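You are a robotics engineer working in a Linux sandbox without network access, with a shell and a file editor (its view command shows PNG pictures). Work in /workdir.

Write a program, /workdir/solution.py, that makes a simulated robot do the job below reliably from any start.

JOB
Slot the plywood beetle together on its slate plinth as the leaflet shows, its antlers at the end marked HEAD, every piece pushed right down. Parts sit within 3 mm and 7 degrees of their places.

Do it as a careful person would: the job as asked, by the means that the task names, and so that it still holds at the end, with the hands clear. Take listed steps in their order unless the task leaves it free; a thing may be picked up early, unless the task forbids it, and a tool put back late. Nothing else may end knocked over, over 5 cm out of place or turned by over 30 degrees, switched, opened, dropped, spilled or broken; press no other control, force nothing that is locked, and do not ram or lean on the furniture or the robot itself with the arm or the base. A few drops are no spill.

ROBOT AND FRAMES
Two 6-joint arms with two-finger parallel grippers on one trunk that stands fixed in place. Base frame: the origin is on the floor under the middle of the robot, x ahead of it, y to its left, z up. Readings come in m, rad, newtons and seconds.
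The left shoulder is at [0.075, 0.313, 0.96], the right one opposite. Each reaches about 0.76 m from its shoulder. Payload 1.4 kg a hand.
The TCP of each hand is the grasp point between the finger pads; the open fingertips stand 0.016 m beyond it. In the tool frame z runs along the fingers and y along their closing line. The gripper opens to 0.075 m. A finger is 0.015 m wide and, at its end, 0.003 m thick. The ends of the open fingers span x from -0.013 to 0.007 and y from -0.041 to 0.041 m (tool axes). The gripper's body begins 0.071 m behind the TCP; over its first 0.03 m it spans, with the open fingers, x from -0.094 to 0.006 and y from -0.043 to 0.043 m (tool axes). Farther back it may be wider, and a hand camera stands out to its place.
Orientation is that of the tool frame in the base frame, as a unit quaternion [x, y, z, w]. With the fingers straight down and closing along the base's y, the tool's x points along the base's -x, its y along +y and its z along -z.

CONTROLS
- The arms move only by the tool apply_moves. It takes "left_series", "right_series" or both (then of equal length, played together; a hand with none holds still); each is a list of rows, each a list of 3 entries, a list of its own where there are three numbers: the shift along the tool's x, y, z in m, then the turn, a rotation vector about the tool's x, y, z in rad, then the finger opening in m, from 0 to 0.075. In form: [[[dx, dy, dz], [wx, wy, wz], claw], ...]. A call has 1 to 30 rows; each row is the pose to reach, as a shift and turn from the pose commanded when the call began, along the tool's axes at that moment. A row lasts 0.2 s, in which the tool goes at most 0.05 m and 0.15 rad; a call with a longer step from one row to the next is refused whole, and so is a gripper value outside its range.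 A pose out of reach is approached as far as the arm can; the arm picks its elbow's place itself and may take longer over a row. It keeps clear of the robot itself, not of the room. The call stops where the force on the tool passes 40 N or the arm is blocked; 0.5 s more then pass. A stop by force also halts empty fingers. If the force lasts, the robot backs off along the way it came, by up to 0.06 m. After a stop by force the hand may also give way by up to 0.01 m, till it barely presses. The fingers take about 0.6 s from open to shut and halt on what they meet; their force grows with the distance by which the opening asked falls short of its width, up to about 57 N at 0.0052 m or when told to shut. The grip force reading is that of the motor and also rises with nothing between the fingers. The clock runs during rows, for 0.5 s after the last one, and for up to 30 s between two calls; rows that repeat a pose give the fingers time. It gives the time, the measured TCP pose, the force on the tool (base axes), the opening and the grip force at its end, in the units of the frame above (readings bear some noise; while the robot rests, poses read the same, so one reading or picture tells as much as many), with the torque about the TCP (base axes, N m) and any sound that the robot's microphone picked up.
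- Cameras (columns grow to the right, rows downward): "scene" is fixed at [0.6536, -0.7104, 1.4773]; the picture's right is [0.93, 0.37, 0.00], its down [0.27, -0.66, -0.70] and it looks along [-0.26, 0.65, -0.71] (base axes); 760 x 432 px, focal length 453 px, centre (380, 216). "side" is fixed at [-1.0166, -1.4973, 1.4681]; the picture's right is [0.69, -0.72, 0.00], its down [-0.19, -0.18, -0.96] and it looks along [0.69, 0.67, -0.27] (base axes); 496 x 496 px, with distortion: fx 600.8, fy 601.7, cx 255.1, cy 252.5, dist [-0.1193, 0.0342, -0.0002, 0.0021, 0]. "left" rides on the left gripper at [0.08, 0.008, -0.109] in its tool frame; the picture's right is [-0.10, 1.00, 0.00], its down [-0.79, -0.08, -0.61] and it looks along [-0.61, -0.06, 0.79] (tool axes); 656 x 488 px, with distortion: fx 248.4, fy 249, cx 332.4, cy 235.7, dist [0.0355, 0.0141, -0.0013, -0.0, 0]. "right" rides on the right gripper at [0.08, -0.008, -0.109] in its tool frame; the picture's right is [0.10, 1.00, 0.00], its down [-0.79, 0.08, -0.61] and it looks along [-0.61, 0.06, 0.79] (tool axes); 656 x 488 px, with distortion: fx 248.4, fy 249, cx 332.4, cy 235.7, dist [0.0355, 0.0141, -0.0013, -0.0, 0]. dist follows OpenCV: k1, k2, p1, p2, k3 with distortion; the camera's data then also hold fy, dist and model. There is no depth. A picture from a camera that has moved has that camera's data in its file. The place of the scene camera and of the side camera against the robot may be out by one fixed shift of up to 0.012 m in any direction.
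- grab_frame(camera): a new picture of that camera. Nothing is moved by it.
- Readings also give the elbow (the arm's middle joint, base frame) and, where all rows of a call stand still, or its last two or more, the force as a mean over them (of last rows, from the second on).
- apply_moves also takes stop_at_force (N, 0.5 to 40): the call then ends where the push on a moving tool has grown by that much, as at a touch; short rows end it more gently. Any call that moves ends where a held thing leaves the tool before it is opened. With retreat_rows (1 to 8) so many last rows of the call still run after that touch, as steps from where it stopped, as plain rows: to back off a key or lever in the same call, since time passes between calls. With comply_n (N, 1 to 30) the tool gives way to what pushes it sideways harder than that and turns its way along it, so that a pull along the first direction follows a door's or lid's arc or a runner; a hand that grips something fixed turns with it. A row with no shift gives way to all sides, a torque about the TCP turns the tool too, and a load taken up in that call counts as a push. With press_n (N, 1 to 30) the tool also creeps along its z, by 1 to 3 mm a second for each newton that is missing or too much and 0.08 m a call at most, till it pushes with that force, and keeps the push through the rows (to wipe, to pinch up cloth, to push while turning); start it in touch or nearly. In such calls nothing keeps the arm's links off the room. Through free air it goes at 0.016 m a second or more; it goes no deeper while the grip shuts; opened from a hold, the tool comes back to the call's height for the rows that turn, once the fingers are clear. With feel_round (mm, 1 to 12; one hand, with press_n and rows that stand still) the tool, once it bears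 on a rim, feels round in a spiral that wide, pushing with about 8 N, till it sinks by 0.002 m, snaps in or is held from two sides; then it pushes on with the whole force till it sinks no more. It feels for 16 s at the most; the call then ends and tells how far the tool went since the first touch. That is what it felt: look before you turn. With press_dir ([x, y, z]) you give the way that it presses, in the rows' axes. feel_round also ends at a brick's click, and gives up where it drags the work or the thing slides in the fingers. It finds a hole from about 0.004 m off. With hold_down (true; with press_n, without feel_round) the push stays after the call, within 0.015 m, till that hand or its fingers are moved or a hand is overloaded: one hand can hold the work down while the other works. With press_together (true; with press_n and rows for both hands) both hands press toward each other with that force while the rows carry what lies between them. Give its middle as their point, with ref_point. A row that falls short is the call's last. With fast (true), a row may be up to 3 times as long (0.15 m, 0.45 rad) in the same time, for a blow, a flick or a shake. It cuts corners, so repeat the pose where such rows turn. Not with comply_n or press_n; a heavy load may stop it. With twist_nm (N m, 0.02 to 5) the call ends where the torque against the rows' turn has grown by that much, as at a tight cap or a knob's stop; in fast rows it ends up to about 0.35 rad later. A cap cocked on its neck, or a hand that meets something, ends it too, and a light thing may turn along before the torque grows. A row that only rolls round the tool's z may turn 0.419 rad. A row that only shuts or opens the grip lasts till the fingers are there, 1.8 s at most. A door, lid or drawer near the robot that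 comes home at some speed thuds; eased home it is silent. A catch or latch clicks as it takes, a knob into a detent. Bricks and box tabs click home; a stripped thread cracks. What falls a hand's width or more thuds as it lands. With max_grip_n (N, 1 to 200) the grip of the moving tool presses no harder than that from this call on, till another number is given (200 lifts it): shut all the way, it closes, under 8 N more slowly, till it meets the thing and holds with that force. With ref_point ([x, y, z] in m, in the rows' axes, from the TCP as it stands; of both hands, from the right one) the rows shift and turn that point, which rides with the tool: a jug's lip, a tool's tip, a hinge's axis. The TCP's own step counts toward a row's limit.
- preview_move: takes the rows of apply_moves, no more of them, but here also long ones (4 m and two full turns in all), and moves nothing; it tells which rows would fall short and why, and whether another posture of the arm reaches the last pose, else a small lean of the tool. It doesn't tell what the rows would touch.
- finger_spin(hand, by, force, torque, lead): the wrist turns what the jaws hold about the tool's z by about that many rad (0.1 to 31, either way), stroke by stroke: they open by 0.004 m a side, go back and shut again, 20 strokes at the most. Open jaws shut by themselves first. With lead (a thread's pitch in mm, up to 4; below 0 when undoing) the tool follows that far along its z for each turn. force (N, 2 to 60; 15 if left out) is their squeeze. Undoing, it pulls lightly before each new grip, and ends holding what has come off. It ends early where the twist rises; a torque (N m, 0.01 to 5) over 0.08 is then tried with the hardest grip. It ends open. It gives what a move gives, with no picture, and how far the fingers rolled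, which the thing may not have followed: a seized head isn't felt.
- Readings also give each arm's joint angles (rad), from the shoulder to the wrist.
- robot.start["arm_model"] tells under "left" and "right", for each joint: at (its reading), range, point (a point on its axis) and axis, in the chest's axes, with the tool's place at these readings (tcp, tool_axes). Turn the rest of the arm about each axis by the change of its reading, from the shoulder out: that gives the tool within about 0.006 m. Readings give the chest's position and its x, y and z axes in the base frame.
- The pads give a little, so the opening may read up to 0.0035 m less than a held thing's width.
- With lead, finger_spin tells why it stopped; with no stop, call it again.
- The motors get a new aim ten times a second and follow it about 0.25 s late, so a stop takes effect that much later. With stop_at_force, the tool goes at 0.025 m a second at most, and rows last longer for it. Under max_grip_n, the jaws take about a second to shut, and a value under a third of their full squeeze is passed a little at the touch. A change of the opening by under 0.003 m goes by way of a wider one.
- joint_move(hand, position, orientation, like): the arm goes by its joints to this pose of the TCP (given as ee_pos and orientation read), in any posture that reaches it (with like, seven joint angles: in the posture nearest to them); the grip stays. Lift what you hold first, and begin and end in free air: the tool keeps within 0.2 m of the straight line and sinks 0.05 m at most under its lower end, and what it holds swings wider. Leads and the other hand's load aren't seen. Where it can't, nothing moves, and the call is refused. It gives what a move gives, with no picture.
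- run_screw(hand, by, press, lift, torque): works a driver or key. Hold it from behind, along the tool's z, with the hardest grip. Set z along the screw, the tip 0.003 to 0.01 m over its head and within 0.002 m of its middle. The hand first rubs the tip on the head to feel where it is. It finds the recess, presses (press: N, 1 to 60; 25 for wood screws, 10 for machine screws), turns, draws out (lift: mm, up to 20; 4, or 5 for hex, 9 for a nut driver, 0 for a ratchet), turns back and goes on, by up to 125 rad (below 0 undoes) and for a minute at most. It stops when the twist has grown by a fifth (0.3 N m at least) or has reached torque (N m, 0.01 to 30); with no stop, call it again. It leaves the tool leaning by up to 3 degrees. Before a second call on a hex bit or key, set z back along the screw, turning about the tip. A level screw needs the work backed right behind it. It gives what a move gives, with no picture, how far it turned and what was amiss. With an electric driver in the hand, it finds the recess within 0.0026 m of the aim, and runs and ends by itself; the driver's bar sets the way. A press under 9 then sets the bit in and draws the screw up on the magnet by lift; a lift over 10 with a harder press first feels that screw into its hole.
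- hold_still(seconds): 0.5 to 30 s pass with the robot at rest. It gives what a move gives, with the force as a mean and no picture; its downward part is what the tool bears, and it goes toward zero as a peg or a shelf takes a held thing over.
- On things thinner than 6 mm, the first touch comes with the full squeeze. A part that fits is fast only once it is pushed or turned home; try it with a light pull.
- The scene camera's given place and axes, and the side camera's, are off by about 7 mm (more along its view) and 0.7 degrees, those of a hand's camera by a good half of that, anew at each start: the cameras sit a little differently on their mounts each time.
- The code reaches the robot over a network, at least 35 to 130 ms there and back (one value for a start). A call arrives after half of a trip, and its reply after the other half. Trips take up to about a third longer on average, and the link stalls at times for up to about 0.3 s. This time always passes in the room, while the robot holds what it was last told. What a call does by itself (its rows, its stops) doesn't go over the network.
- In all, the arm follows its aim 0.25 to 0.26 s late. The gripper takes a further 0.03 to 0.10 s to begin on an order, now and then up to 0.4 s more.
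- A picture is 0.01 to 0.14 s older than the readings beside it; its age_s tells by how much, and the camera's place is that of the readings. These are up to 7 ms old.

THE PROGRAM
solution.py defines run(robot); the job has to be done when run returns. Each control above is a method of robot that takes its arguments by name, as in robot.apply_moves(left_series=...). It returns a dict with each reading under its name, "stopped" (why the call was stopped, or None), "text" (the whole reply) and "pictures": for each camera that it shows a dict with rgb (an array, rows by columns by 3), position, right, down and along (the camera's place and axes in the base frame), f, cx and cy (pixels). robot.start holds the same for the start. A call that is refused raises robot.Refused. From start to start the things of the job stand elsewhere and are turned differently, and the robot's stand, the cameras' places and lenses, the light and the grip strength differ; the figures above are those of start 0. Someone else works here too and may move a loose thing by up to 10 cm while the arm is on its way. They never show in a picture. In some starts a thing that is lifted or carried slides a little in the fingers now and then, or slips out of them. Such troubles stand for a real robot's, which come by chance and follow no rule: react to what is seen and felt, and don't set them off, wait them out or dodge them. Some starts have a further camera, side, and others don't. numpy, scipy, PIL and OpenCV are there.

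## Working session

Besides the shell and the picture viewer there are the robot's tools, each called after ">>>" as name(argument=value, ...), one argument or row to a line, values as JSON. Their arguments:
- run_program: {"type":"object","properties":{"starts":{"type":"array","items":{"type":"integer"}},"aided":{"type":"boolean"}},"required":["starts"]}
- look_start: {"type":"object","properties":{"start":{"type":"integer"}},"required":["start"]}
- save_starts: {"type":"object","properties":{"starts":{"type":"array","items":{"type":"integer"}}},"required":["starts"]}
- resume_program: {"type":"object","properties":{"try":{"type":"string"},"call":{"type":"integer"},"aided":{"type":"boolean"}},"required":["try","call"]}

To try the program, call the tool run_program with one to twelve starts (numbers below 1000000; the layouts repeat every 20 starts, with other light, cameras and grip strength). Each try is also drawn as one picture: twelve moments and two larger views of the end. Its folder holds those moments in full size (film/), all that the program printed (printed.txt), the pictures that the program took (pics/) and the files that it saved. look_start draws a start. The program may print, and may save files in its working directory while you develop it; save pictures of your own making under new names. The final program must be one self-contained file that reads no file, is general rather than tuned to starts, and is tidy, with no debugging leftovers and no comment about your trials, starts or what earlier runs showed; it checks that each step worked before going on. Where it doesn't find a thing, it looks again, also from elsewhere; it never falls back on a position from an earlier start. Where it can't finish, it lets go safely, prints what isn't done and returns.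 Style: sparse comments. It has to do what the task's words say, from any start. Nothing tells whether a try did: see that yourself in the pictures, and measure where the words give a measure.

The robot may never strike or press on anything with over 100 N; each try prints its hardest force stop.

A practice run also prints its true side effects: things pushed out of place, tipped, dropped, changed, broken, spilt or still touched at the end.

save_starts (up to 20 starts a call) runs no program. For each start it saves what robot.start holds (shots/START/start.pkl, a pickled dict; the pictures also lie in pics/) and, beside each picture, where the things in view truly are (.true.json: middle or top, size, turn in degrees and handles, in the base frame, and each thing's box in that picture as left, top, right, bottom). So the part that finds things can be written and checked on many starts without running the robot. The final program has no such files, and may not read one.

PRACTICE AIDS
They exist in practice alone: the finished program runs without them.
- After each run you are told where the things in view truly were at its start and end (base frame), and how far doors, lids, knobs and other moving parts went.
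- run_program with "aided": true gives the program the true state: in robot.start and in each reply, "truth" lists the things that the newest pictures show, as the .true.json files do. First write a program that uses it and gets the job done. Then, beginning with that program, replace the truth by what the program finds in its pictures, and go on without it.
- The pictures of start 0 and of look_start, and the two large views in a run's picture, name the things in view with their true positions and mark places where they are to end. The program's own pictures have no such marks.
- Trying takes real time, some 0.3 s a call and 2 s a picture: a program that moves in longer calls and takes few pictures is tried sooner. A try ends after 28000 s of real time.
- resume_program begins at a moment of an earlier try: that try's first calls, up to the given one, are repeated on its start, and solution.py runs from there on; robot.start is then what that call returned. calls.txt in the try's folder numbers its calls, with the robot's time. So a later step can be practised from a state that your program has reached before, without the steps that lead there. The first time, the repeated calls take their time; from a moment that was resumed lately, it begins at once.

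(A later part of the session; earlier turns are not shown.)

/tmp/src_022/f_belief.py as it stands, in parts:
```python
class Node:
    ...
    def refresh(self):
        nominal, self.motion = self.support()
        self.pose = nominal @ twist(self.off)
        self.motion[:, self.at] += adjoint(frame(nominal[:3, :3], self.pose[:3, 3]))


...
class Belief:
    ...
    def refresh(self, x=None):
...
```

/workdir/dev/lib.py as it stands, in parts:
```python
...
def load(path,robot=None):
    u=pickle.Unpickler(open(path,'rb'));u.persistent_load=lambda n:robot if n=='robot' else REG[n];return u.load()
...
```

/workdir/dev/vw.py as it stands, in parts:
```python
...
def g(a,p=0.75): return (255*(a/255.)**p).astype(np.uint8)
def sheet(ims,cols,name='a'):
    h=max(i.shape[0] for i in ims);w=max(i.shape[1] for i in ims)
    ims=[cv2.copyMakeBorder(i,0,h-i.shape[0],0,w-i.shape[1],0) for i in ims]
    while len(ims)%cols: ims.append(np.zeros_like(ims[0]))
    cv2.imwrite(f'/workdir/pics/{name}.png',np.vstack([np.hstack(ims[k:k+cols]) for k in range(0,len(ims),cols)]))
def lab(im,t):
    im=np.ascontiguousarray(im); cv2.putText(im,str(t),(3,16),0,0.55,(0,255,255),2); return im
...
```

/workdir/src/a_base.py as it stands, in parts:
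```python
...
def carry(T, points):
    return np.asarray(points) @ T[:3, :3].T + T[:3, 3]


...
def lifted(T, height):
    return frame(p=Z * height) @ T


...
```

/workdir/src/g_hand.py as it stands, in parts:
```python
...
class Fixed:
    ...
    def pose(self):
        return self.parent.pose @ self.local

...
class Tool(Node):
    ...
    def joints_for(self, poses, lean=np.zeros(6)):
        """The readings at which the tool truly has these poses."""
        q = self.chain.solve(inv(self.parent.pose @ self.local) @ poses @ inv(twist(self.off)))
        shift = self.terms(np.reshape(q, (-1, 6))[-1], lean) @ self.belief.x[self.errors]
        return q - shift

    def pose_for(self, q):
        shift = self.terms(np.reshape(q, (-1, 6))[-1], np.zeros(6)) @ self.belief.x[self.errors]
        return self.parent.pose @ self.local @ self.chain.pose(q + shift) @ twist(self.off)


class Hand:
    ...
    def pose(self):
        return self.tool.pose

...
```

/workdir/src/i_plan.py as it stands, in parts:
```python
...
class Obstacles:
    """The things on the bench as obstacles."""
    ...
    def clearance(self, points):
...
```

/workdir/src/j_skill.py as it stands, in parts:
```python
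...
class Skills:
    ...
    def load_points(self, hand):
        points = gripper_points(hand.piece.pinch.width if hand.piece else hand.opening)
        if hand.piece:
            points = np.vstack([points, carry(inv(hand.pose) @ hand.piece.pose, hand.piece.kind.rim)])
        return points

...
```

View /workdir/runs/024_start201/film.png

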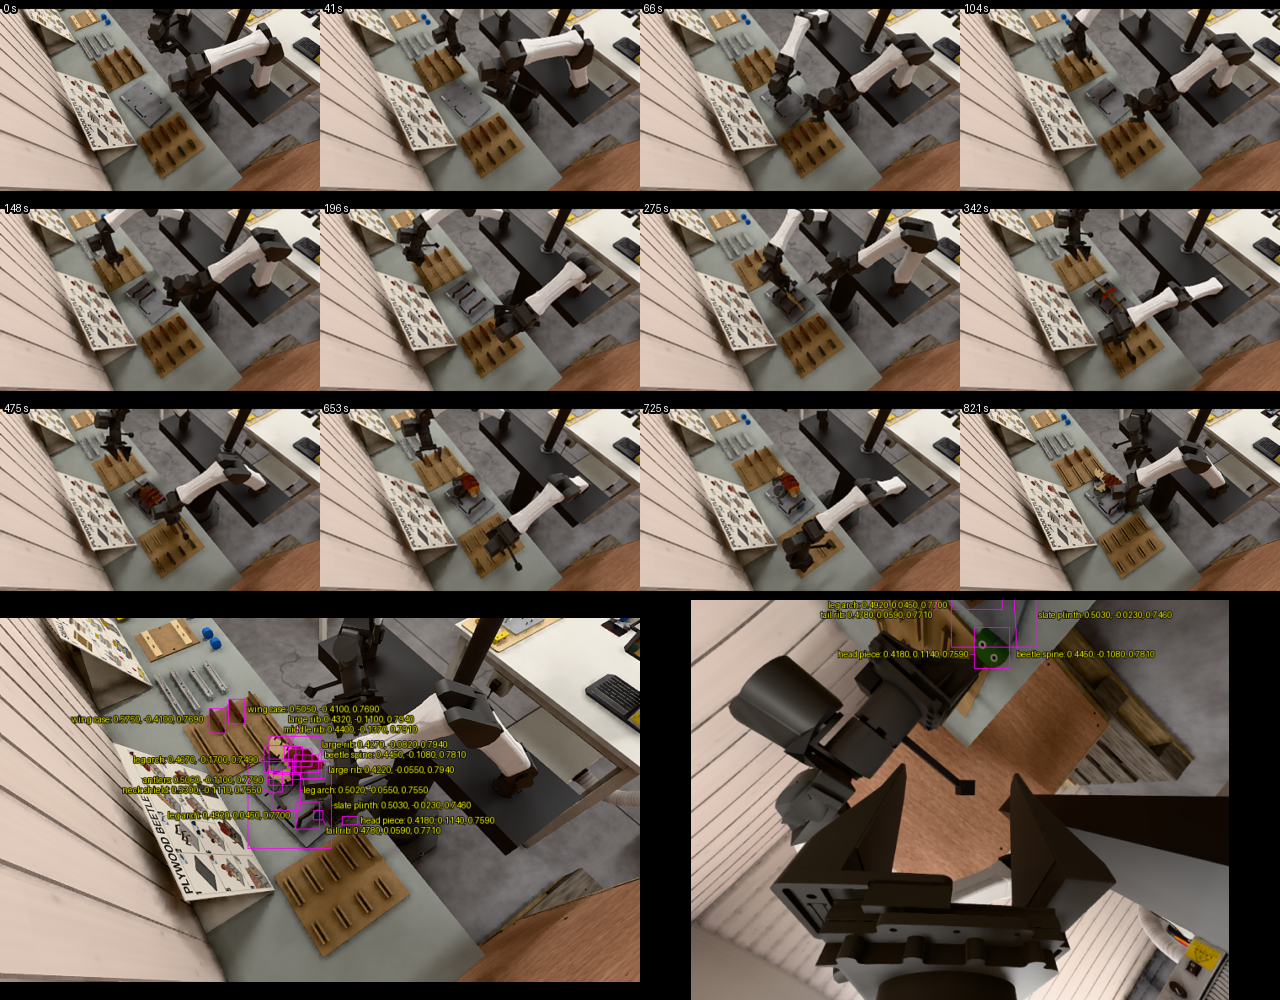

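```bash
cd /workdir; dev/lg 024_start201 200 | awk '/##### 7/{p=1} p' | head -150
```

```text
 641 ##### 7 call 239 cpu 44
 642 ===== middle rib left True cost 2.5 lean 0 tilt 30 [-22.7   0.   35.4] 
 647 LOOK 47 l grasp 0.55/1092
 649 grasp miss [-0.9  0.5  4.3] [-3.9  1.6 -8.   0.   0.  -3.3]
 651 grasp miss [0.7 1.7 0. ] [-4.7  1.9 -4.6  0.   0.  -3.3]
 654 width 0.0051
 670 watch 3.5 [-0.  -1.   1.2  0.9  0.6 -0.3]
 679 LOOK 48 r observe 0.63/1303 held 0.59/61 [-2.3  0.   1.   0.4  2.2  0. ] true [ 6.  -9.7 -1.2]
 682 LOOK 49 l observe 0.55/2297 held 0.46/53 [-1.9  0.2  0.2 -1.1 -1.  -5.7] true [  5.9 -10.1  -1.8]
 688 peck [-1.1 -5.4 33.   5.4 -0.2 -1.3] [ 0.3 -2.9  3. ] [-4.3  3.3 -4.6  0.   0.  -3.3]
 692 LOOK 50 l enter 0.48/2258 held 0.49/57 [-2.   0.3  0.1 -0.6 -3.  -6.9] large rib 0.30/132 large rib 0.32/159 large rib 0.34/165 true [  6.  -10.5  -1.1]
 692 seen [-3.2 -5.2 32.7  4.7 -4.9 -2.3]
 699 peck [-0.   2.4 15.  22.  15.8  7. ] [ 5.3 -6.8  0. ] [-2.2 -1.1 -4.6  0.   0.  -4.4]
 704 down [  3.   -0.8  12.6   9.5 -11.2   4.9] [ 3.9 -4.3  7.3]
 707 down [  2.3  -1.7  12.8   0.3 -14.6   4.3] [ 3.  -2.4  3.9]
 711 pressed [-0.1 -0.3  7.5  1.8  0.4  2.7] [-4.5  4.4 14.2]
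 715 pressed [-0.7 -1.5  7.4  1.7 -1.5  0.6] [ 0.  -0.8 16.7]
 722 LOOK 51 r settled 0.62/1256 held 0.65/46 [ -1.1   0.3  -0.6  -0.1 -28.3  -6.6] true [  5.  -11.2  -1.4]
 722 seen [  4.3   0.2  12.1   7.4 -33.8   5.9]
 726 LOOK 52 l drive 0.55/2169 held 0.41/54 [ -1.1   0.3  -0.4   0.6 -30.7  -6.8] true [  5.1 -10.9  -1.5]
 735 peck [-1.2  1.  -0.4 19.4  8.3 -2.3] [-6.6  7.1 -0.1] [-2.1  0.5 -4.6  0.   0.  -4.4]
 738 pressed [-4.3 -0.3 -4.3 19.  20.8 -6.3] [-1.3  1.2 12.4]
 745 LOOK 53 r settled 0.64/1172 held 0.65/48 [ -2.3   0.3  -0.6   0.9 -37.9  -6.8] true [  5.3 -10.8  -1.2]
 745 seen [ 0.5  0.6 -0.1 15.5  1.4 -3.3]
 752 LOOK 54 r stays 0.64/1215
 752 seated? middle rib [ -0.1   0.1   0.1   5.6   5.7 -76.4] 0.57 53
 752 ##### 8 call 275 cpu 47
 752 ===== middle rib left True cost 0.5 lean 0 tilt 12 [14.7  0.  36.9] 
 760 LOOK 55 l grasp 0.50/1296 plinth 0.32/87
 763 grasp miss [-1.9  2.5  0.3] [-2.1  0.5 -4.6  0.   0.  -4.4]
 766 width 0.0051
 777 watch 7.2 [ 0.3 -1.4  2.   0.   0.5  0.9]
 788 LOOK 56 r observe 0.54/1310 held 0.67/62 [ -3.4   0.   -1.9  -0.1 -17.1  -1.1] true [10.6 -7.4 -2.7]
 792 LOOK 57 l observe 0.54/2561 held 0.47/99 [ -0.5   0.2  -2.4   1.  -35.3  -9.6] plinth 0.25/67 true [ 8.6 -8.9 -1.8]
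 798 peck [-0.5  0.3 18.  22.2 20.5  2.5] [ 8.2 -5.6  0. ] [-4.1  2.  -4.3  0.   0.  -4.4]
 801 down [ 0.1 -0.3 10.8 12.5  9.1 -3.2] [ 9.  -5.   8.9]
 803 down [-0.3 -0.4 10.   8.1  7.3 -1.3] [-1.2  1.6  6.4]
 806 pressed [-1.2 -1.8  8.1  5.3  5.5 -1. ] [-4.6  3.4 13.5]
 809 pressed [-1.2 -2.4  8.1  1.1  1.7 -1.4] [ 5.6  0.9 16.8]
 815 LOOK 58 r settled 0.56/1331 held 0.59/49 [ -0.8   0.2  -1.7   1.  -37.   -9.5] true [ 8.2 -8.6 -1.7]
 815 seen [-3.2 -0.6 11.8  5.5 -3.5 -1.6]
 819 LOOK 59 l drive 0.56/2440 held 0.49/87 [ -0.5   0.3  -2.2   1.7 -39.  -11. ] plinth 0.24/65 true [ 8.  -8.6 -1.6]
 825 peck [-1.7  0.2 11.7 13.5 15.6 -1.2] [10.2 -6.2  5.5] [-4.1  2.  -4.3  0.   0.  -4.4]
 828 LOOK 60 r enter 0.54/1330 held 0.59/49 [ -1.3   0.3  -2.3   1.9 -45.3 -11.1] true [ 7.9 -9.2 -1.5]
 832 LOOK 61 l enter 0.51/2409 held 0.51/89 [ -0.4   0.3  -2.3   2.5 -45.1 -11.6] plinth 0.24/66 large rib 0.32/178 true [ 8.3 -9.3 -1.5]
 832 seen [-3.8 -0.2 12.  13.8 -0.5 -2.5]
 838 peck [-1.8 -0.6 12.3 16.9 21.8  0.4] [ 8.  -6.3  5.7] [-6.3 -0.  -4.3  0.   0.  -5.7]
 841 LOOK 62 l enter 0.51/2384 held 0.50/88 [ -0.3   0.3  -2.3   2.6 -45.2 -11.7] plinth 0.26/61 large rib 0.31/177 true [ 6.9 -9.4 -1.5]
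 841 seen [-3.4 -0.1 12.1 15.2 18.5  0.3]
 848 peck [ 0.7  0.2  1.4 17.8 32.8  5.3] [ 8.  -5.4  1.8] [-8.  -1.7 -4.3  0.   0.  -5.6]
 851 pressed [-1.1 -1.3 -1.6 13.7 42.2  8. ] [-9.4  6.2  7.7]
 857 LOOK 63 r settled 0.57/1314 held 0.63/43 [ -2.4   0.3  -1.9   2.6 -49.2 -11.7] true [ 8.  -7.7 -2.6]
 857 seen [-1.1 -1.   1.2 15.7 41.9  5.6]
 864 LOOK 64 r stays 0.57/1321
 864 seated? middle rib [ 0.1 -0.3 -0.  -2.3 -4.3 27.2] 0.61 48
 864 ##### 9 call 314 cpu 51
 864 ===== neck shield left True cost 5.3 lean 3 tilt -42 [14.7  0.  43.3] 
 871 LOOK 65 l grasp 0.47/1036
 873 grasp miss [11.3  2.7 -6.6] [-8.  -1.7 -4.3  0.   0.  -5.6]
 875 grasp miss [-2.   0.6  1.6] [ 0.6  1.8 -8.   0.   0.  -5.6]
 878 width 0.0051
 893 watch 13.4 [-0.1 -0.5  0.3  1.1  0.6 -1. ]
 906 LOOK 66 r observe 0.38/723 held 0.49/23 [ -1.8  -0.    4.9   0.6 -32.8   0. ] plinth 0.35/130 spine 0.12/62 true [ 3.7 -3.6 -5.7]
 914 refit neck shield 7.8 0.43 [-8.3  0.3 -5.4 -1.9 95.3  5. ]
 914 LOOK 67 l observe 0.17/1584 held 0.43/53 [ -1.8  -0.    4.9   0.6 -32.8   0. ] leg arch 0.01/60 leg arch 0.03/100 spine 0.06/343 middle rib 0.13/135 middle rib 0.04/56 large rib 0.03/139 large ri
 927 peck [ -28.5  -70.6   43.9 -228.9   61.6   75.8] [0.4 6.3 8.3] [-1.1  2.  -6.7  0.   0.  -5.6]
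 932 LOOK 68 r enter 0.38/705 held 0.40/27 [ -1.7  -0.    4.6   0.8 -49.5  -0. ] spine 0.12/60 middle rib 0.13/42 true [ 3.5 -4.6 -5. ]
 939 refit neck shield 6.3 0.23 [ 1.6  0.2 -9.9 -1.2 33.8  0.5]
 939 LOOK 69 l enter 0.14/1527 held 0.24/69 [ -1.7  -0.    4.6   0.8 -49.5  -0. ] rack 0.30/62 leg arch 0.03/55 leg arch 0.03/84 spine 0.06/335 middle rib 0.11/137 middle rib 0.09/59 large rib 0.02/13
 939 seen [ -28.4  -69.7   44.1 -224.8   43.7   76.8]
 956 peck [ -27.2  -66.    47.1 -250.9   56.8   58.8] [1.3 5.2 9. ] [-8.   8.  -6.7  0.   0.  14. ]
 961 LOOK 70 r enter 0.39/702 held 0.52/23 [ -2.   -0.    4.9   1.1 -56.8   0.1] spine 0.10/60 true [ 3.3 -3.9 -5. ]
 969 refit neck shield 7.8 0.26 [-2.6  0.2 -5.  -1.1 -2.6  0.7]
 969 LOOK 71 l enter 0.14/1384 held 0.26/48 [ -2.   -0.    4.9   1.1 -56.8   0.1] rack 0.33/154 leg arch 0.01/88 spine 0.06/334 middle rib 0.09/129 middle rib 0.04/50 large rib 0.07/120 large rib 0.06
 969 seen [ -28.4  -65.2   47.9 -246.6   51.1   61.3]
 986 peck [ -28.7  -64.8   48.2 -247.    62.2   63.4] [3.1 2.8 9.8] [-8.   8.  -6.7  0.   0.  14. ]
 991 LOOK 72 r enter 0.38/711 held 0.43/24 [ -2.3   0.    4.9   1.3 -58.8   0.2] spine 0.09/58 true [ 3.6 -3.4 -5.2]
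 999 refit neck shield 2.5 0.25 [-0.9  0.2 -7.7 -2.4 34.5  0.5]
 999 LOOK 73 l enter 0.13/1350 held 0.23/61 [ -2.3   0.    4.9   1.3 -58.8   0.2] rack 0.29/152 leg arch 0.02/81 spine 0.05/328 middle rib 0.08/121 middle rib 0.05/51 large rib 0.03/117 large rib 0.06
 999 seen [ -30.8  -65.    47.4 -245.6   69.2   68.6]
1015 peck [ -29.3  -63.9   48.4 -242.7   70.9   65.1] [ 3.8  3.6 10.9] [-8.   8.  -6.7  0.   0.  14. ]
1019 LOOK 74 r enter 0.38/722 held 0.45/25 [ -2.7   0.    4.4   1.6 -56.    0.3] spine 0.06/57 middle rib 0.12/42 true [ 2.7 -4.1 -5.1]
1027 refit neck shield -2.1 0.21 [ -2.4   0.1  -2.3  -1.4 -27.    1.6]
1027 LOOK 75 l enter 0.13/1350 held 0.25/60 [ -2.7   0.    4.4   1.6 -56.    0.3] rack 0.28/152 leg arch 0.07/78 spine 0.05/326 middle rib 0.07/119 middle rib 0.05/49 large rib 0.03/118 large rib 0.05
1027 seen [ -30.7  -63.7   47.9 -238.1   77.5   67.1]
1040 peck [ -29.8  -61.5   49.4 -234.8   74.6   65.6] [ 4.3  0.9 10.5] [-8.   8.  -6.7  0.   0.  14. ]
1044 LOOK 76 r enter 0.37/713 held 0.42/28 [ -2.4   0.    4.2   1.9 -55.6   0.5] leg arch 0.30/64 spine 0.04/55 true [ 3.6 -4.3 -5.3]
1052 refit neck shield -2.0 0.18 [-2.8  0.2 -4.2 -2.2 -3.7  1.9]
1052 LOOK 77 l enter 0.13/1318 held 0.21/56 [ -2.4   0.    4.2   1.9 -55.6   0.5] rack 0.31/139 leg arch 0.08/78 spine 0.05/325 middle rib 0.05/118 middle rib 0.04/52 large rib 0.08/117 large rib 0.03
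1052 seen [ -30.3  -60.1   49.1 -227.8   79.3   66.2]
1069 peck [ -24.6  -43.7   49.7 -173.9   70.2   43.2] [ 4.3 -0.5  9.6] [-8.   8.  -6.7  0.   0.  14. ]
1075 refit neck shield -3.9 0.35 [-0.1  0.  -0.1  0.1 13.9  0. ]
1075 LOOK 78 r enter 0.35/712 held 0.32/39 [ -2.4   0.    4.2   1.9 -55.6   0.5] leg arch 0.12/71 spine 0.07/60 true [ 2.3 -8.2 -6.4]
1086 refit neck shield -5.0 0.11 [ -0.7   0.   -1.8  -0.8 -40.4   0.8]
1086 LOOK 79 l enter 0.13/1404 held 0.10/61 [ -2.4   0.    4.2   1.9 -55.6   0.5] rack 0.25/319 leg arch 0.09/51 spine 0.05/300 middle rib 0.04/111 middle rib 0.06/45 large rib 0.11/152 large rib 0.05
1086 seen [-27.  -16.   42.  -65.   71.1  36.7]
1100 peck [  3.4   7.4  20.2 -20.7 -12.7 -17.3] [-1.3  0.1  1.4] [-8.   8.  -6.7  0.   0.  14. ]
1105 down [  4.3   4.9   1.5 -17.8 -19.6 -18.3] [ 3.9 -6.2 -0.8]
1109 pressed [ 11.5   2.2 -11.6 -24.1 -53.4 -24.8] [-2.6  3.7 10.3]
1118 refit neck shield 5.9 0.35 [ -0.3   0.   -0.4   0.2 -11.4  -0.2]
1118 LOOK 80 r settled 0.36/711 held 0.35/31 [ -3.1   0.    1.1   1.9 -79.5   0.4] leg arch 0.10/66 spine 0.15/43 true [ 1.3 -7.7 -2.9]
1118 seen [  7.1   3.7 -10.7 -16.5 -58.8 -16.2]
1133 refit neck shield -0.9 0.12 [ 0.1  0.  -2.  12.4 -3.8 -5.3]
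1133 LOOK 81 r stays 0.35/709 leg arch 0.08/72 neck shield 0.09/44
1133 seated? neck shield [-0.   0.   0.   2.1  1.4 -2.9] 0.09 44
1139 refit neck shield 2.0 0.09 [ -0.   -0.1   3.5   4.7 -17.7  36.6]
1139 LOOK 82 l stays 0.22/1962 leg arch 0.04/120 leg arch 0.08/127 spine 0.08/219 middle rib 0.07/90 middle rib 0.07/78 large rib 0.03/155 large rib 0.06/157 large rib 0.03/149 neck shield 0.07/81
1139 seated? neck shield [-0.   0.   0.   2.1  1.4 -2.9] 0.07 81
1139 watch 3.0 [-0.  -0.6  0.4  1.5  0.7 -1.2]
1146 refit neck shield 0.3 0.10 [ 0.4  0.1  3.9 21.  21.4 15.8]
1146 LOOK 83 r stays 0.34/676 leg arch 0.13/103 spine 0.08/47
1146 seated? neck shield [-0.   0.   0.   2.1  1.4 -2.9] 0.08 33
1147 watch 3.8 [-0.7 -0.7  0.7  1.  -0.4 -0.1]
1155 refit neck shield -0.1 0.12 [  1.1   0.7   2.9 -55.   20.6  49.3]
1155 LOOK 84 l stays 0.31/1552 plinth 0.10/63 leg arch 0.05/72 spine 0.04/136 middle rib 0.03/99 large rib 0.03/190 neck shield 0.10/74
1155 seated? neck shield [-0.   0.   0.   2.1  1.4 -2.9] 0.10 74
1155 not seated [-0.   0.   0.   2.1  1.4 -2.9]
1155 ##### 10 call 376 cpu 88
1156 ===== tail rib left True cost 1.4 lean 0 tilt 18 [12.9  0.  31.5] 
1163 LOOK 85 l grasp 0.50/1482
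1165 grasp miss [ 2.  -0.9  1.7] [-5.6  4.9 -6.7  0.   0.  14. ]
1168 width 0.0051
1177 watch 7.1 [ 0.4 -1.4  2.1  0.   0.6  0.6]
1185 LOOK 86 r observe 0.35/1400 held 0.60/35 [-1.7  0.   1.2  0.   7.4 -0.2] leg arch 0.13/82 leg arch 0.12/97 spine 0.05/154 middle rib 0.07/57 large rib 0.06/72 large rib 0.07/59 large rib 0.14/72 
1190 LOOK 87 l observe 0.35/2228 held 0.54/84 [-1.7  0.   1.2  0.   7.4 -0.2] plinth 0.07/59 spine 0.05/126 middle rib 0.05/125 large rib 0.02/151 large rib 0.03/168 large rib 0.02/187 true [ 9.6 -8.8
1196 peck [ -0.7  -0.9  16.9  18.4  19.7 -17.8] [-1.6  0.5  2.1] [-4.   4.2 -5.4  0.   0.  14. ]
1197 down [ -2.1  -0.    4.4  21.   17.  -14.9] [ 1.2 -0.7  1.8]
1199 pressed [ -9.6 -29.2 -16.3 -62.1  43.8 -29.9] [0.4 0.9 1.7]
1204 LOOK 88 r settled 0.36/1353 held 0.50/3 [-1.8  0.   1.1  0.1  6.8 -0.2] leg arch 0.12/81 leg arch 0.14/94 spine 0.04/160 middle rib 0.06/58 large rib 0.09/72 large rib 0.07/61 large rib 0.23/61 n
1204 seen [-10.3 -27.6 -17.2 -59.3  46.1 -28. ]
1212 LOOK 89 r stays 0.33/1363 leg arch 0.13/74 leg arch 0.12/89 spine 0.02/141 middle rib 0.07/58 large rib 0.08/71 large rib 0.06/60 large rib 0.19/71 neck shield 0.03/41
1212 seated? tail rib [ 0.1 -0.6  0.  -4.3 -5.   0.1] 0.06 25
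1217 refit tail rib -14.0 0.01 [-0.1  0.2 -2.4 -7.4 -3.6 -6.3]
1217 LOOK 90 l stays 0.33/2241 plinth 0.09/52 leg arch 0.04/81 spine 0.03/108 middle rib 0.04/80 middle rib 0.15/124 large rib 0.03/166 large rib 0.07/168 large rib 0.02/146 tail rib 0.00/73 neck shie
1217 seated? tail rib [ 0.1 -0.6  0.  -4.3 -5.   0.1] 0.00 73
1230 not seated [ 0.1 -0.6  0.  -4.3 -5.   0.1]
1230 ##### 11 call 400 cpu 109
1230 ===== antlers left True cost 8.7 lean 0 tilt -22 [-22.6  -7.1  56.9] EDGE 33
1250 LOOK 91 l grasp 0.54/779
1252 grasp miss [ 3.1 -2.3  0.5] [-4.   3.9 -5.4  0.   0.  14. ]
1254 grasp miss [-1.4 -0.7 -4.5] [-1.4  2.2 -5.   0.   0.  14. ]
1257 LOOK 92 l line_up 0.53/789
1259 grasp miss [-1.   0.3 -1. ] [-2.5  1.6 -8.   0.   0.  14. ]
1261 in [0.9 1.3 3.7] [-5.3  0.3  2.8]
1263 width 0.0144
1272 watch 3.0 [-0.2 -0.6  0.5  1.4  0.6 -0.9]
1280 LOOK 93 r observe 0.46/1230 held 0.56/84 [-0.2 -0.3 -1.5 11.1  4.   1.5] plinth 0.31/179 leg arch 0.09/93 spine 0.18/41 true [  3.6 -11.   -1.6]
1283 LOOK 94 l observe 0.29/1303 held 0.56/122 [-0.2 -0.3 -1.5 11.1  4.   1.5] plinth 0.10/93 leg arch 0.07/95 spine 0.07/87 middle rib 0.04/110 neck shield 0.09/115 true [  3.6 -11.2  -1.5]
1288 peck [  1.9  -0.6  10.6 -25.6 -21.2 -15.4] [ 6.2 -7.  -0.3] [-3.3  1.8 -8.   0.   0.  14. ]
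1291 down [ -0.9  -1.4  -5.3 -28.2 -15.4 -14.6] [ 1.6 -1.6  0.4]
```

```bash
cd /workdir; dev/lg 024_start205 200 | awk '/##### 11/{p=1} /##### 12/{p=0} p' | head -100; echo; dev/lg 024_start219 200 | awk '/##### 13/{p=1} p' | head -100
```

```text
 874 ##### 11 call 325 cpu 51
 874 ===== antlers left True cost 2.2 lean 3 tilt -18 [-12.6   0.   32.5] 
 879 LOOK 67 l grasp 0.51/716
 881 grasp miss [0.3 0.6 2.9] [ 0.9 -0.2 -1.   0.   0.  -0.2]
 883 grasp miss [-4.5  2.  -3.9] [ 1.1  0.3  1.3  0.   0.  -0.2]
 886 grasp miss [-2.6 -1.6 -9.5] [-2.4  2.1 -1.8  0.   0.  -0.2]
 887 width 0.0192
 892 watch 3.1 [-0.  -1.   1.2  0.9  0.6 -0.3]
 898 LOOK 68 l seek 0.48/463
 898 ===== antlers left True cost 2.5 lean 3 tilt -18 [-12.6   0.   32.5] 
 904 LOOK 69 l grasp 0.51/728
 907 grasp miss [ 4.  -0.6  6.2] [-4.5  0.9 -8.   0.   0.  -0.2]
 910 grasp miss [-3.2 -0.7 -5.4] [-1.3  0.2 -3.   0.   0.  -0.2]
 912 grasp miss [ 3.6 -0.   8.2] [-3.9 -0.2 -7.3  0.   0.  -0.2]
 916 width 0.0052
 928 watch 4.0 [ 0.7 -1.5  2.1  0.   0.1 -1.5]
 941 refit antlers 4.8 0.37 [  7.7   0.    0.5  -0.1 -48.6  -0.1]
 941 LOOK 70 r observe 0.59/1434 held 0.37/35 [  7.2  -0.    0.7  -0.3 -49.5  -0.1] true [ -5.2 -10.   -4.9]
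 947 refit antlers 52.0 0.51 [ 14.   -0.1  -0.1 -10.1  49.9   5.5]
 947 LOOK 71 l observe 0.55/1825 held 0.51/167 [20.9 -0.1 -0.  -3.8 -7.5  2. ] plinth 0.09/55 true [  9.3 -16.1  -3.7]
 955 peck [ 21.6 -11.9  -1.6 -26.  -97.4  15.2] [ 0.9 -0.1 -2.5] [-1.1 -0.4 -0.8  0.   0.  -0.2]
 958 pressed [ 17.6   5.7  -5.7  18.9 -89.8  13.2] [3.2 1.7 7.7]
 961 !! apply_moves 355 stopped in row 3 (left hand): the force on the tool passed its limit at 40 N (the readings are from after the 
 966 refit antlers 15.1 0.55 [10.9 -0.  -0.9  0.2  3.2  0.2]
 966 LOOK 72 r settled 0.60/1336 held 0.55/50 [32.3 -0.1 -3.2 -3.8 -7.   2. ] true [  8.9 -14.4  -4.9]
 966 seen [ 27.6   3.   -4.9   7.9 -90.   14.6]
 978 refit antlers -1.3 0.16 [  0.2   0.1  -1.4  21.9 -15.4 -13.4]
 978 LOOK 73 r stays 0.58/1449 antlers 0.14/80
 978 seated? antlers [-0.1  0.6 -0.3  2.9 -1.7  3. ] 0.14 80
 984 refit antlers 0.5 0.16 [ -0.3  -0.3   2.8  -4.4 -18.9  -0.5]
 984 LOOK 74 l stays 0.54/2270 antlers 0.10/67
 984 seated? antlers [-0.1  0.4 -1.  18.9 -3.4  5.5] 0.10 67
 985 watch 4.1 [ 0.8 -1.3  1.6  0.9  0.  -1.3]
 993 refit antlers 2.7 0.16 [ 1.1 -0.9 15.9 31.3 58.4 34.3]
 993 LOOK 75 r stays 0.55/1210 antlers 0.07/115
 993 seated? antlers [-0.1  0.4 -0.7 18.1 -4.8  5.9] 0.07 115
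 993 watch 2.4 [-0.2 -0.7  0.5  1.1 -0.6  1. ]
1001 refit antlers 7.1 0.13 [ 0.5 -0.1 -2.  13.6 20.7 15.7]
1001 LOOK 76 l stays 0.44/1031 antlers 0.09/164
1001 seated? antlers [ 0.   0.4 -0.6 17.8 -0.1  8.6] 0.09 164
1001 not seated [ 0.   0.4 -0.6 17.8 -0.1  8.6]

1503 ##### 13 call 525 cpu 72
1504 ===== wing case right True cost 2.8 lean 0 tilt 30 [-15.8   0.   47.4] 
1512 refit wing case 4.4 0.32 [-0.2  0.   0.  -1.9  0.2 -0.2]
1512 LOOK 117 r grasp 0.51/1203 wing case 0.32/125
1515 grasp miss [-2.5  3.4  3.7] [  3.4  -8.   -4.9   0.    0.  -14. ]
1516 grasp miss [-0.5  1.3  0.2] [  1.4  -5.3  -1.9   0.    0.  -14. ]
1518 width 0.0051
1530 watch 3.3 [ 0.1 -1.   1.   1.4 -0.4  0.2]
1537 LOOK 118 l observe 0.57/2018 held 0.61/128 [-1.5  0.  -1.  -0.6  4.   0.1] leg arch 0.32/54 true [ 8.4 -3.  -1.7]
1540 LOOK 119 r observe 0.60/2052 held 0.42/73 [-1.6  0.  -0.6 -0.7  2.1 -0.5] true [ 8.6 -3.  -1.8]
1544 peck [ 0.3 -1.3 18.9 -7.1  8.9  3.9] [2.5 1.2 3.1] [  1.   -4.3  -1.8   0.    0.  -14. ]
1548 down [  2.9  10.6   9.8  28.8 -13.6  12.1] [1.1 1.3 3.9]
1550 down [  1.4  15.2   6.4  42.9 -24.2  28.8] [2.3 6.6 3.8]
1553 down [  1.9  11.6   6.8  60.2 -21.8  35.3] [2.5 7.3 2.8]
1556 pressed [-2.6 17.3 -2.7 85.5  3.8 39. ] [-7.5 -3.1 12.1]
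1563 LOOK 120 l settled 0.55/1922 held 0.60/116 [-2.6  0.  -1.6 -0.7  3.1 -0.2] spine 0.12/76 true [ 8.7 -1.9 -0.9]
1563 seen [ 0.3 14.4  2.4 94.1 -9.3 28.1]
1575 refit wing case 19.9 0.56 [ -0.4   2.2   3.9 -61.2  19.9  23.1]
1575 LOOK 121 l stays 0.58/2000
1575 seated? wing case [  -1.1    1.4    7.1 -104.8   32.8   54.3] 0.56 109
1581 LOOK 122 r stays 0.59/1876
1581 seated? wing case [   0.2    3.3   12.6 -131.     9.9   90.2] 0.52 153
1585 LOOK 123 l stays 0.57/2003
1585 seated? wing case [   0.2    3.3   12.6 -131.1    9.6   90.1] 0.60 130
1585 watch 1.6 [ 0.7 -0.8  0.8  0.9  0.2 -0.4]
1592 LOOK 124 r stays 0.58/1534
1592 seated? wing case [   0.     3.5   13.2 -136.3    8.1   89.6] 0.46 202
1592 not seated [   0.     3.5   13.2 -136.3    8.1   89.6]
1599 refit wing case 59.6 0.55 [  -0.1   -0.8    0.8 -106.8   -8.9    8.2]
1599 LOOK 125 r grasp 0.58/1969
1604 grasp miss [ -4.5 -11.1  10.5] [  8.    4.6  -1.8   0.    0.  -14. ]
1608 grasp miss [ -0.7   6.5 -11.5] [ -1.2   1.9   6.6   0.    0.  -14. ]
1611 grasp miss [  9.7 -11.1  -2.7] [  2.5   5.6  -2.6   0.    0.  -14. ]
1613 width 0.0
1615 END Stuck('the wing case does not stay down')
1618 LOOK 126 l run 0.52/2036 wing case 0.14/126 large rib 0.16/44
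1620 LOOK 127 r run 0.49/2040 wing case 0.05/117 large rib 0.27/136 antlers 0.20/54
```

```bash
cd /workdir; cat dev/ov.py; ls runs/024_start201 | head -30; ls runs/024_start201/film; sed -n 310,345p runs/024_start201/calls.txt | cut -c1-200; cd dev; python ov.py 024_start201 64f 65f 66f 67f
```

```text
from lib import *
run=[r for r in sorted(os.listdir('/workdir/runs')) if r.startswith(sys.argv[1])][0];ims=[]
for i in sys.argv[2:]:
    full=i.endswith('f');K,h,v,m,tag=relook(run,int(i.rstrip('f')))
    ims.append(show(K,h,v,'%s %s %s'%(i,h.side,tag),**(dict(z=.92,crop=(0,0,656,488)) if full else {})))
sheet(ims,2 if len(ims)<5 else 3)
c00.pkl
c01.pkl
c02.pkl
c03.pkl
c04.pkl
c05.pkl
c06.pkl
c07.pkl
c08.pkl
c09.pkl
c10.pkl
c11.pkl
c12.pkl
calls.txt
film
film.png
k001.pkl
k002.pkl
k003.pkl
k004.pkl
k005.pkl
k006.pkl
k007.pkl
k008.pkl
k009.pkl
k010.pkl
k011.pkl
k012.pkl
k013.pkl
k014.pkl
00_0s.png
01_41s.png
02_66s.png
03_104s.png
04_148s.png
05_196s.png
06_275s.png
07_342s.png
08_475s.png
09_653s.png
10_725s.png
11_821s.png
310 517.5 s grab_frame
311 519.0 s apply_moves
312 520.6 s apply_moves
313 521.7 s hold_still
314 521.8 s grab_frame
315 527.2 s apply_moves
316 528.3 s hold_still
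317 528.3 s grab_frame
318 531.1 s apply_moves
319 533.5 s apply_moves
320 535.5 s apply_moves
321 536.9 s apply_moves
322 540.5 s apply_moves
323 544.5 s apply_moves
324 548.8 s apply_moves
325 549.8 s hold_still
326 549.9 s grab_frame
327 551.9 s hold_still
328 552.0 s grab_frame
329 558.8 s apply_moves
330 559.8 s hold_still
331 559.9 s grab_frame
332 561.7 s hold_still
333 561.8 s grab_frame
334 568.5 s apply_moves
335 569.6 s hold_still
336 569.6 s grab_frame
337 571.4 s hold_still
338 571.4 s grab_frame
339 578.0 s apply_moves
340 579.1 s hold_still
341 579.1 s grab_frame
342 580.8 s hold_still
343 580.9 s grab_frame
344 587.8 s apply_moves
345 588.8 s hold_still
```

View /workdir/pics/a.png

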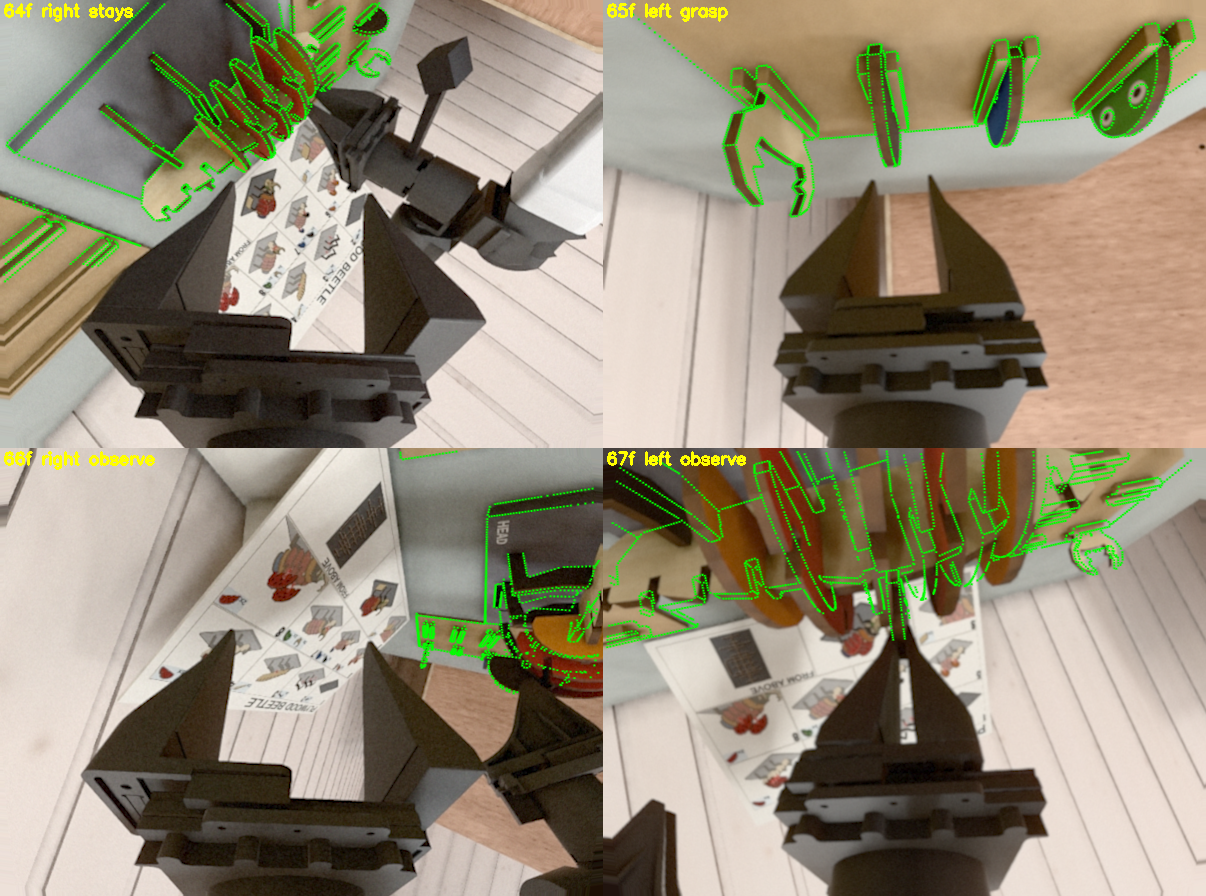

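```bash
cd /workdir/dev; cat > /tmp/a.py <<'EOF'
from lib import *
run='024_start201'
ims=[]
for i in (59,66,67,68):
    K,h,pic,tag=load(f'/workdir/runs/{run}/k{i:03d}.pkl')
    ims.append(lab(g(np.ascontiguousarray(pic['rgb'][:,:,::-1]),.7),str(i)))
sheet(ims,2)
K,h,pic,tag=load(f'/workdir/runs/{run}/k066.pkl');L=K.hands[0];pc=L.piece
print(L.pose,L.q,L.command)
K0,h0,_,_=load(f'/workdir/runs/{run}/k065.pkl');print(h0.pose,h0.q)
# replay
p0=[p for p in K0.scene.pieces if p.name=='neck shield'][0]
goal=L.pose.copy();start=lifted(p0.pose@inv(pc.pose)@L.pose,.019)
L.tool.q=L.tool.joints_for(start);K.belief.refresh()
stops,gap=K.stops(L,goal);room=Obstacles(K.scene);pts=K.load_points(L)
print('top',room.top)
for u,v in zip([L.q]+stops,stops):
    print('--')
    for q in L.arc(u,v):
        T=L.tool.pose_for(q);P=carry(T,pts);print(q,T[:3,3]/MM,'low %.0f clear %.0f'%(P[:,2].min()/MM,room.clearance(P)/MM))
EOF
python /tmp/a.py 2>&1 || PYTHONPATH=. python /tmp/a.py
```

```text
Traceback (most recent call last):
  File "/tmp/a.py", line 1, in <module>
    from lib import *
ModuleNotFoundError: No module named 'lib'Traceback (most recent call last):
  File "/tmp/a.py", line 1, in <module>
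    from lib import *
  File "/workdir/dev/lib.py", line 3, in <module>
    for _f in sorted(_g.glob('/workdir/src/[a-z]_*.py')): exec(compile(open(_f).read(),_f,'exec'))
                                                          ~~~~^^^^^^^^^^^^^^^^^^^^^^^^^^^^^^^^^^^^
  File "/workdir/src/a_base.py", line 6, in <module>
    import cv2
ModuleNotFoundError: No module named 'cv2'
```

View /workdir/pics/a.png

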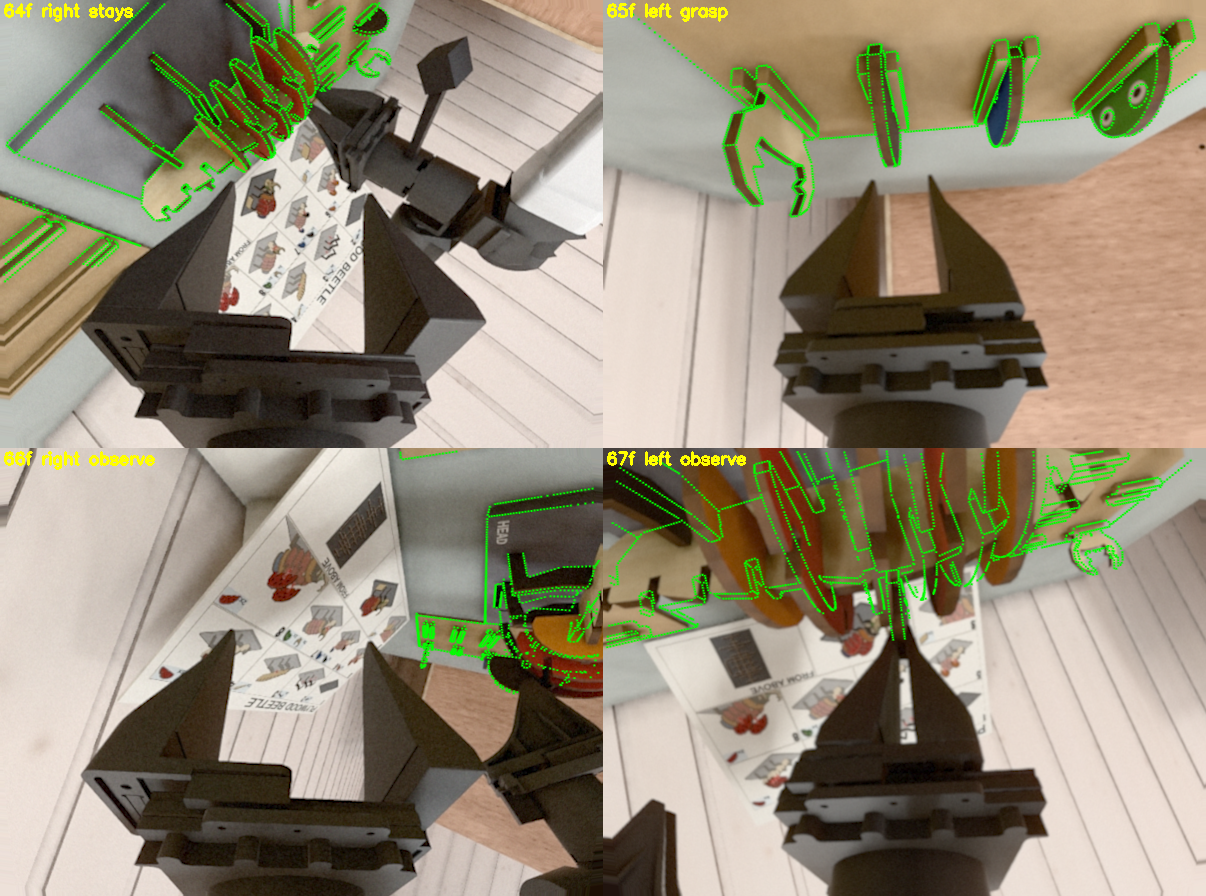

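```bash
cd /workdir/dev; cat > py <<'EOF'
#!/bin/bash
cd /workdir/dev; (echo "from lib import *"; cat) > _s$$.py; timeout ${T:-560} python _s$$.py "$@"; rm -f _s$$.py
EOF
chmod +x py; tail -n +2 /tmp/a.py | ./py
```

```text
[[-0.73 -0.24  0.64  0.51]
 [-0.01  0.94  0.34 -0.01]
 [-0.68  0.24 -0.69  0.87]
 [ 0.    0.    0.    1.  ]] [-0.81 -0.56  0.58  1.16  0.77 -0.81] [-0.86 -0.58  0.61  1.02  0.61 -0.87]
[[ 0.03 -1.    0.01  0.57]
 [-0.74 -0.02  0.67  0.33]
 [-0.67 -0.03 -0.74  0.81]
 [ 0.    0.    0.    1.  ]] [-0.13 -0.39  0.46  1.51  0.76 -1.73]
top 0.8512687974813514
--
[-0.16 -0.34  0.24  1.71  0.76 -1.77] [571.5  315.48 844.59] low 801 clear 30
[-0.16 -0.47  0.36  1.71  0.76 -1.78] [562.28 314.75 878.86] low 836 clear 30
[-0.17 -0.6   0.48  1.7   0.75 -1.78] [548.99 314.64 911.17] low 868 clear 30
--
[-0.22 -0.6   0.48  1.66  0.76 -1.7 ] [552.75 287.9  910.24] low 867 clear 30
[-0.27 -0.6   0.48  1.63  0.76 -1.62] [555.06 261.   909.48] low 866 clear 30
[-0.33 -0.59  0.48  1.6   0.76 -1.54] [555.93 234.05 908.89] low 866 clear 30
[-0.38 -0.59  0.48  1.56  0.76 -1.46] [555.37 207.09 908.47] low 865 clear 30
[-0.43 -0.59  0.48  1.53  0.76 -1.38] [553.42 180.2  908.24] low 865 clear 30
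[-0.49 -0.59  0.48  1.5   0.76 -1.3 ] [550.1  153.44 908.18] low 865 clear 30
[-0.54 -0.59  0.48  1.46  0.77 -1.21] [545.42 126.86 908.3 ] low 865 clear 30
[-0.59 -0.59  0.48  1.43  0.77 -1.13] [539.4  100.51 908.61] low 866 clear 30
[-0.65 -0.59  0.48  1.4   0.77 -1.05] [532.08  74.45 909.11] low 866 clear 27
[-0.7  -0.59  0.48  1.37  0.77 -0.97] [523.46  48.72 909.81] low 867 clear 18
[-0.75 -0.58  0.48  1.33  0.77 -0.89] [513.56  23.36 910.7 ] low 868 clear 17
[-0.81 -0.58  0.48  1.3   0.78 -0.81] [502.4   -1.58 911.8 ] low 869 clear 20
--
[-0.81 -0.56  0.58  1.17  0.77 -0.8 ] [507.18  -5.04 874.8 ] low 832 clear -2
```

View /workdir/pics/a.png

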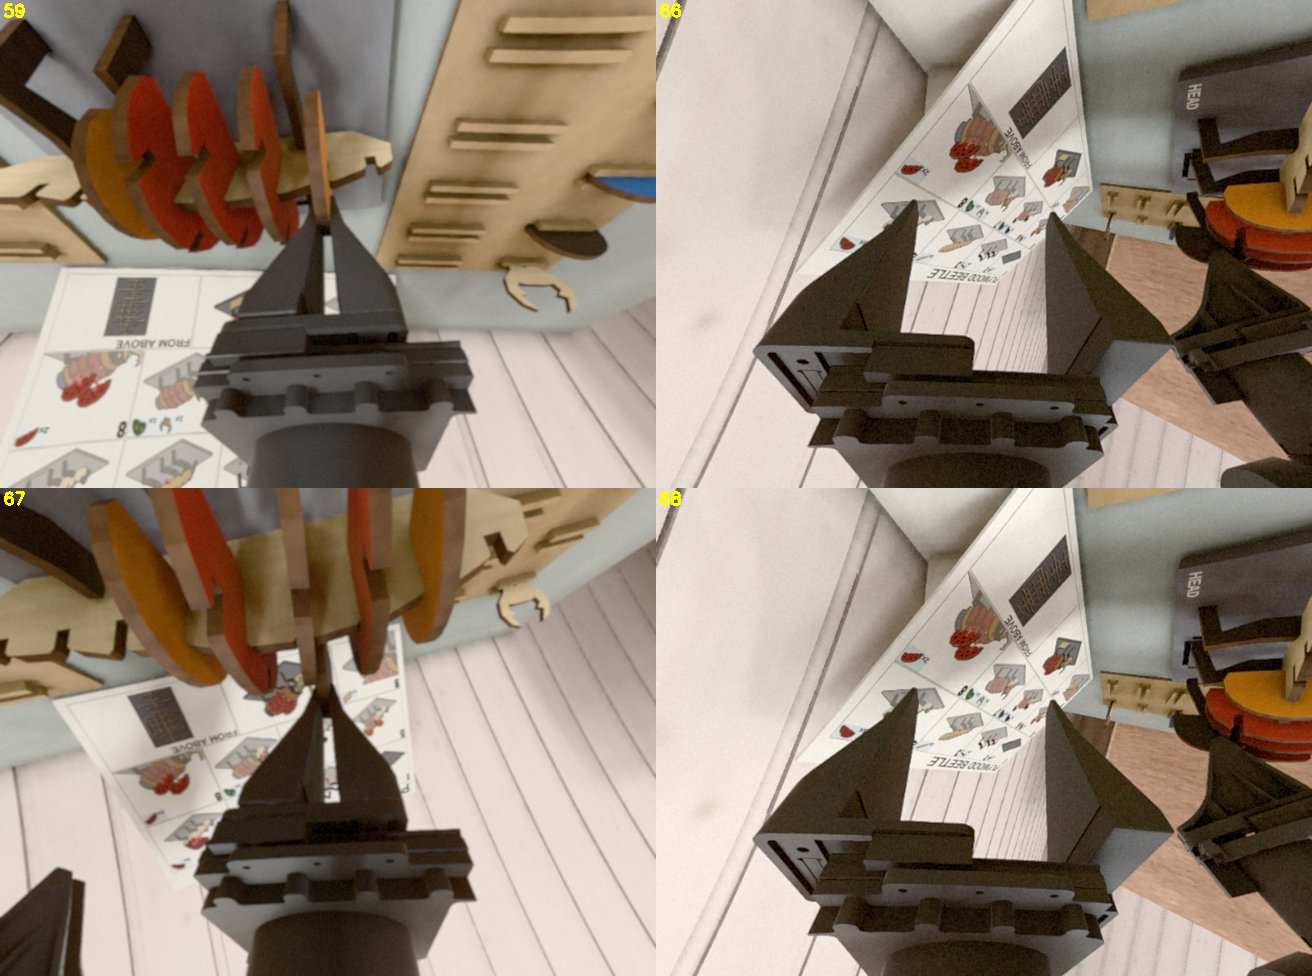

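```bash
cd /workdir/dev; python ov.py 024_start205 67f 68f 69f 70 71f 72; cd ..; dev/lg 024_start207 200 | awk '/##### 3/{p=1} /##### 4/{p=0} p' | head -60
```

```text
 422 ##### 3 call 149 cpu 42
 422 ===== spine right True cost 2.6 lean 3 tilt -18 [22.2  0.  35.9] 
 430 LOOK 32 r grasp 0.49/1443
 433 grasp miss [-0.9  0.3 -8. ] [-3.3  1.3 -5.8  0.   0.   8.2]
 435 grasp miss [ -1.3   0.3 -10.6] [-4.1  1.4 -8.   0.   0.   8.2]
 438 grasp miss [ -0.1  -0.5 -11. ] [-5.1  1.6 -8.   0.   0.   8.2]
 441 width 0.0051
 444 !! apply_moves 157 stopped in row 4 (right hand): the force on the tool passed its limit at 40 N (the readings are from after the
 462 watch 5.8 [ 0.2 -1.2  1.2  1.5 -0.7  1.5]
 470 LOOK 33 l observe 0.55/950 held 0.52/134 [ 1.9 -0.  -1.1  0.8 -1.4  4.2] true [ 8.6  1.7 -4.3]
 472 LOOK 34 r observe 0.52/1755 held 0.66/262 [ 2.1 -0.2 -0.4 -0.7  3.7 10. ] true [ 8.9  1.8 -4.5]
 476 peck [-1.2 -2.6 15.8  2.4 -7.7 -9. ] [0.6 0.  1.3] [-5.2  1.2 -8.   0.   0.   8.2]
 477 down [-2.2 -2.6  9.1  1.8  1.1 -8.9] [2.1 4.4 3.6]
 479 down [ -1.6  -2.9   8.8  -2.8   4.3 -10. ] [4.7 7.9 2.4]
 482 pressed [  3.3  -2.9   4.2   1.  -12.   -6.2] [-1.7 -4.9 12.9]
 484 pressed [  3.6  -3.1   4.5  -1.  -12.1  -6.2] [ 1.8  4.4 14.1]
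 489 LOOK 35 l settled 0.55/918 held 0.50/112 [ 1.9 -0.2 -0.7 -0.6 -0.8 10.2] true [ 8.5  1.  -4.4]
 489 seen [ -0.2  -2.9   9.5  -6.4  -0.8 -13.2]
 494 wiggled [  1.8  -1.5   7.7  -6.6 -12.8 -10.8] [3.9 8.  4.3]
 498 wiggled [ -0.1  -1.1   7.3 -14.5 -18.  -11.7] [3.8 6.9 4.7]
 501 pressed [  3.7  -0.4   1.2 -20.4 -40.5 -12.2] [ 1.   0.4 14.1]
 506 LOOK 36 l settled 0.55/920 held 0.49/117 [  2.7  -0.2  -1.5  -0.5 -25.5  10.1] true [ 7.7  2.5 -4.1]
 506 seen [ -0.5  -0.3   5.5 -22.2 -51.1 -18.4]
 511 peck [-1.1  0.7  2.   6.2 -3.7 -6.2] [0.7 0.3 0.5] [-2.3  0.5 -8.   0.   0.   8.2]
 514 LOOK 37 l enter 0.55/929 held 0.51/116 [  2.4  -0.2  -1.6  -0.5 -28.2  10.2] true [ 8.3  1.5 -4.4]
 517 LOOK 38 r enter 0.51/1698 held 0.63/251 [  2.7  -0.3  -0.9  -0.5 -25.1  10.5] true [ 8.7  1.5 -4.7]
 517 seen [-0.2  0.5  1.4 13.4 -5.  -4.6]
 519 pressed [  1.5   2.2  -5.3  15.6 -19.5  -5.4] [ 1.7  4.  10.7]
 524 LOOK 39 l settled 0.54/910 held 0.48/113 [  3.5  -0.3  -1.4  -0.5 -22.3  10.5] true [ 7.   2.5 -3.7]
 524 seen [-1.2  1.6 -1.4  8.  -3.4 -8.9]
 530 LOOK 40 l stays 0.56/955
 530 seated? spine [-0.2  0.2 -0.   6.7  1.9  0.2] 0.55 207
```

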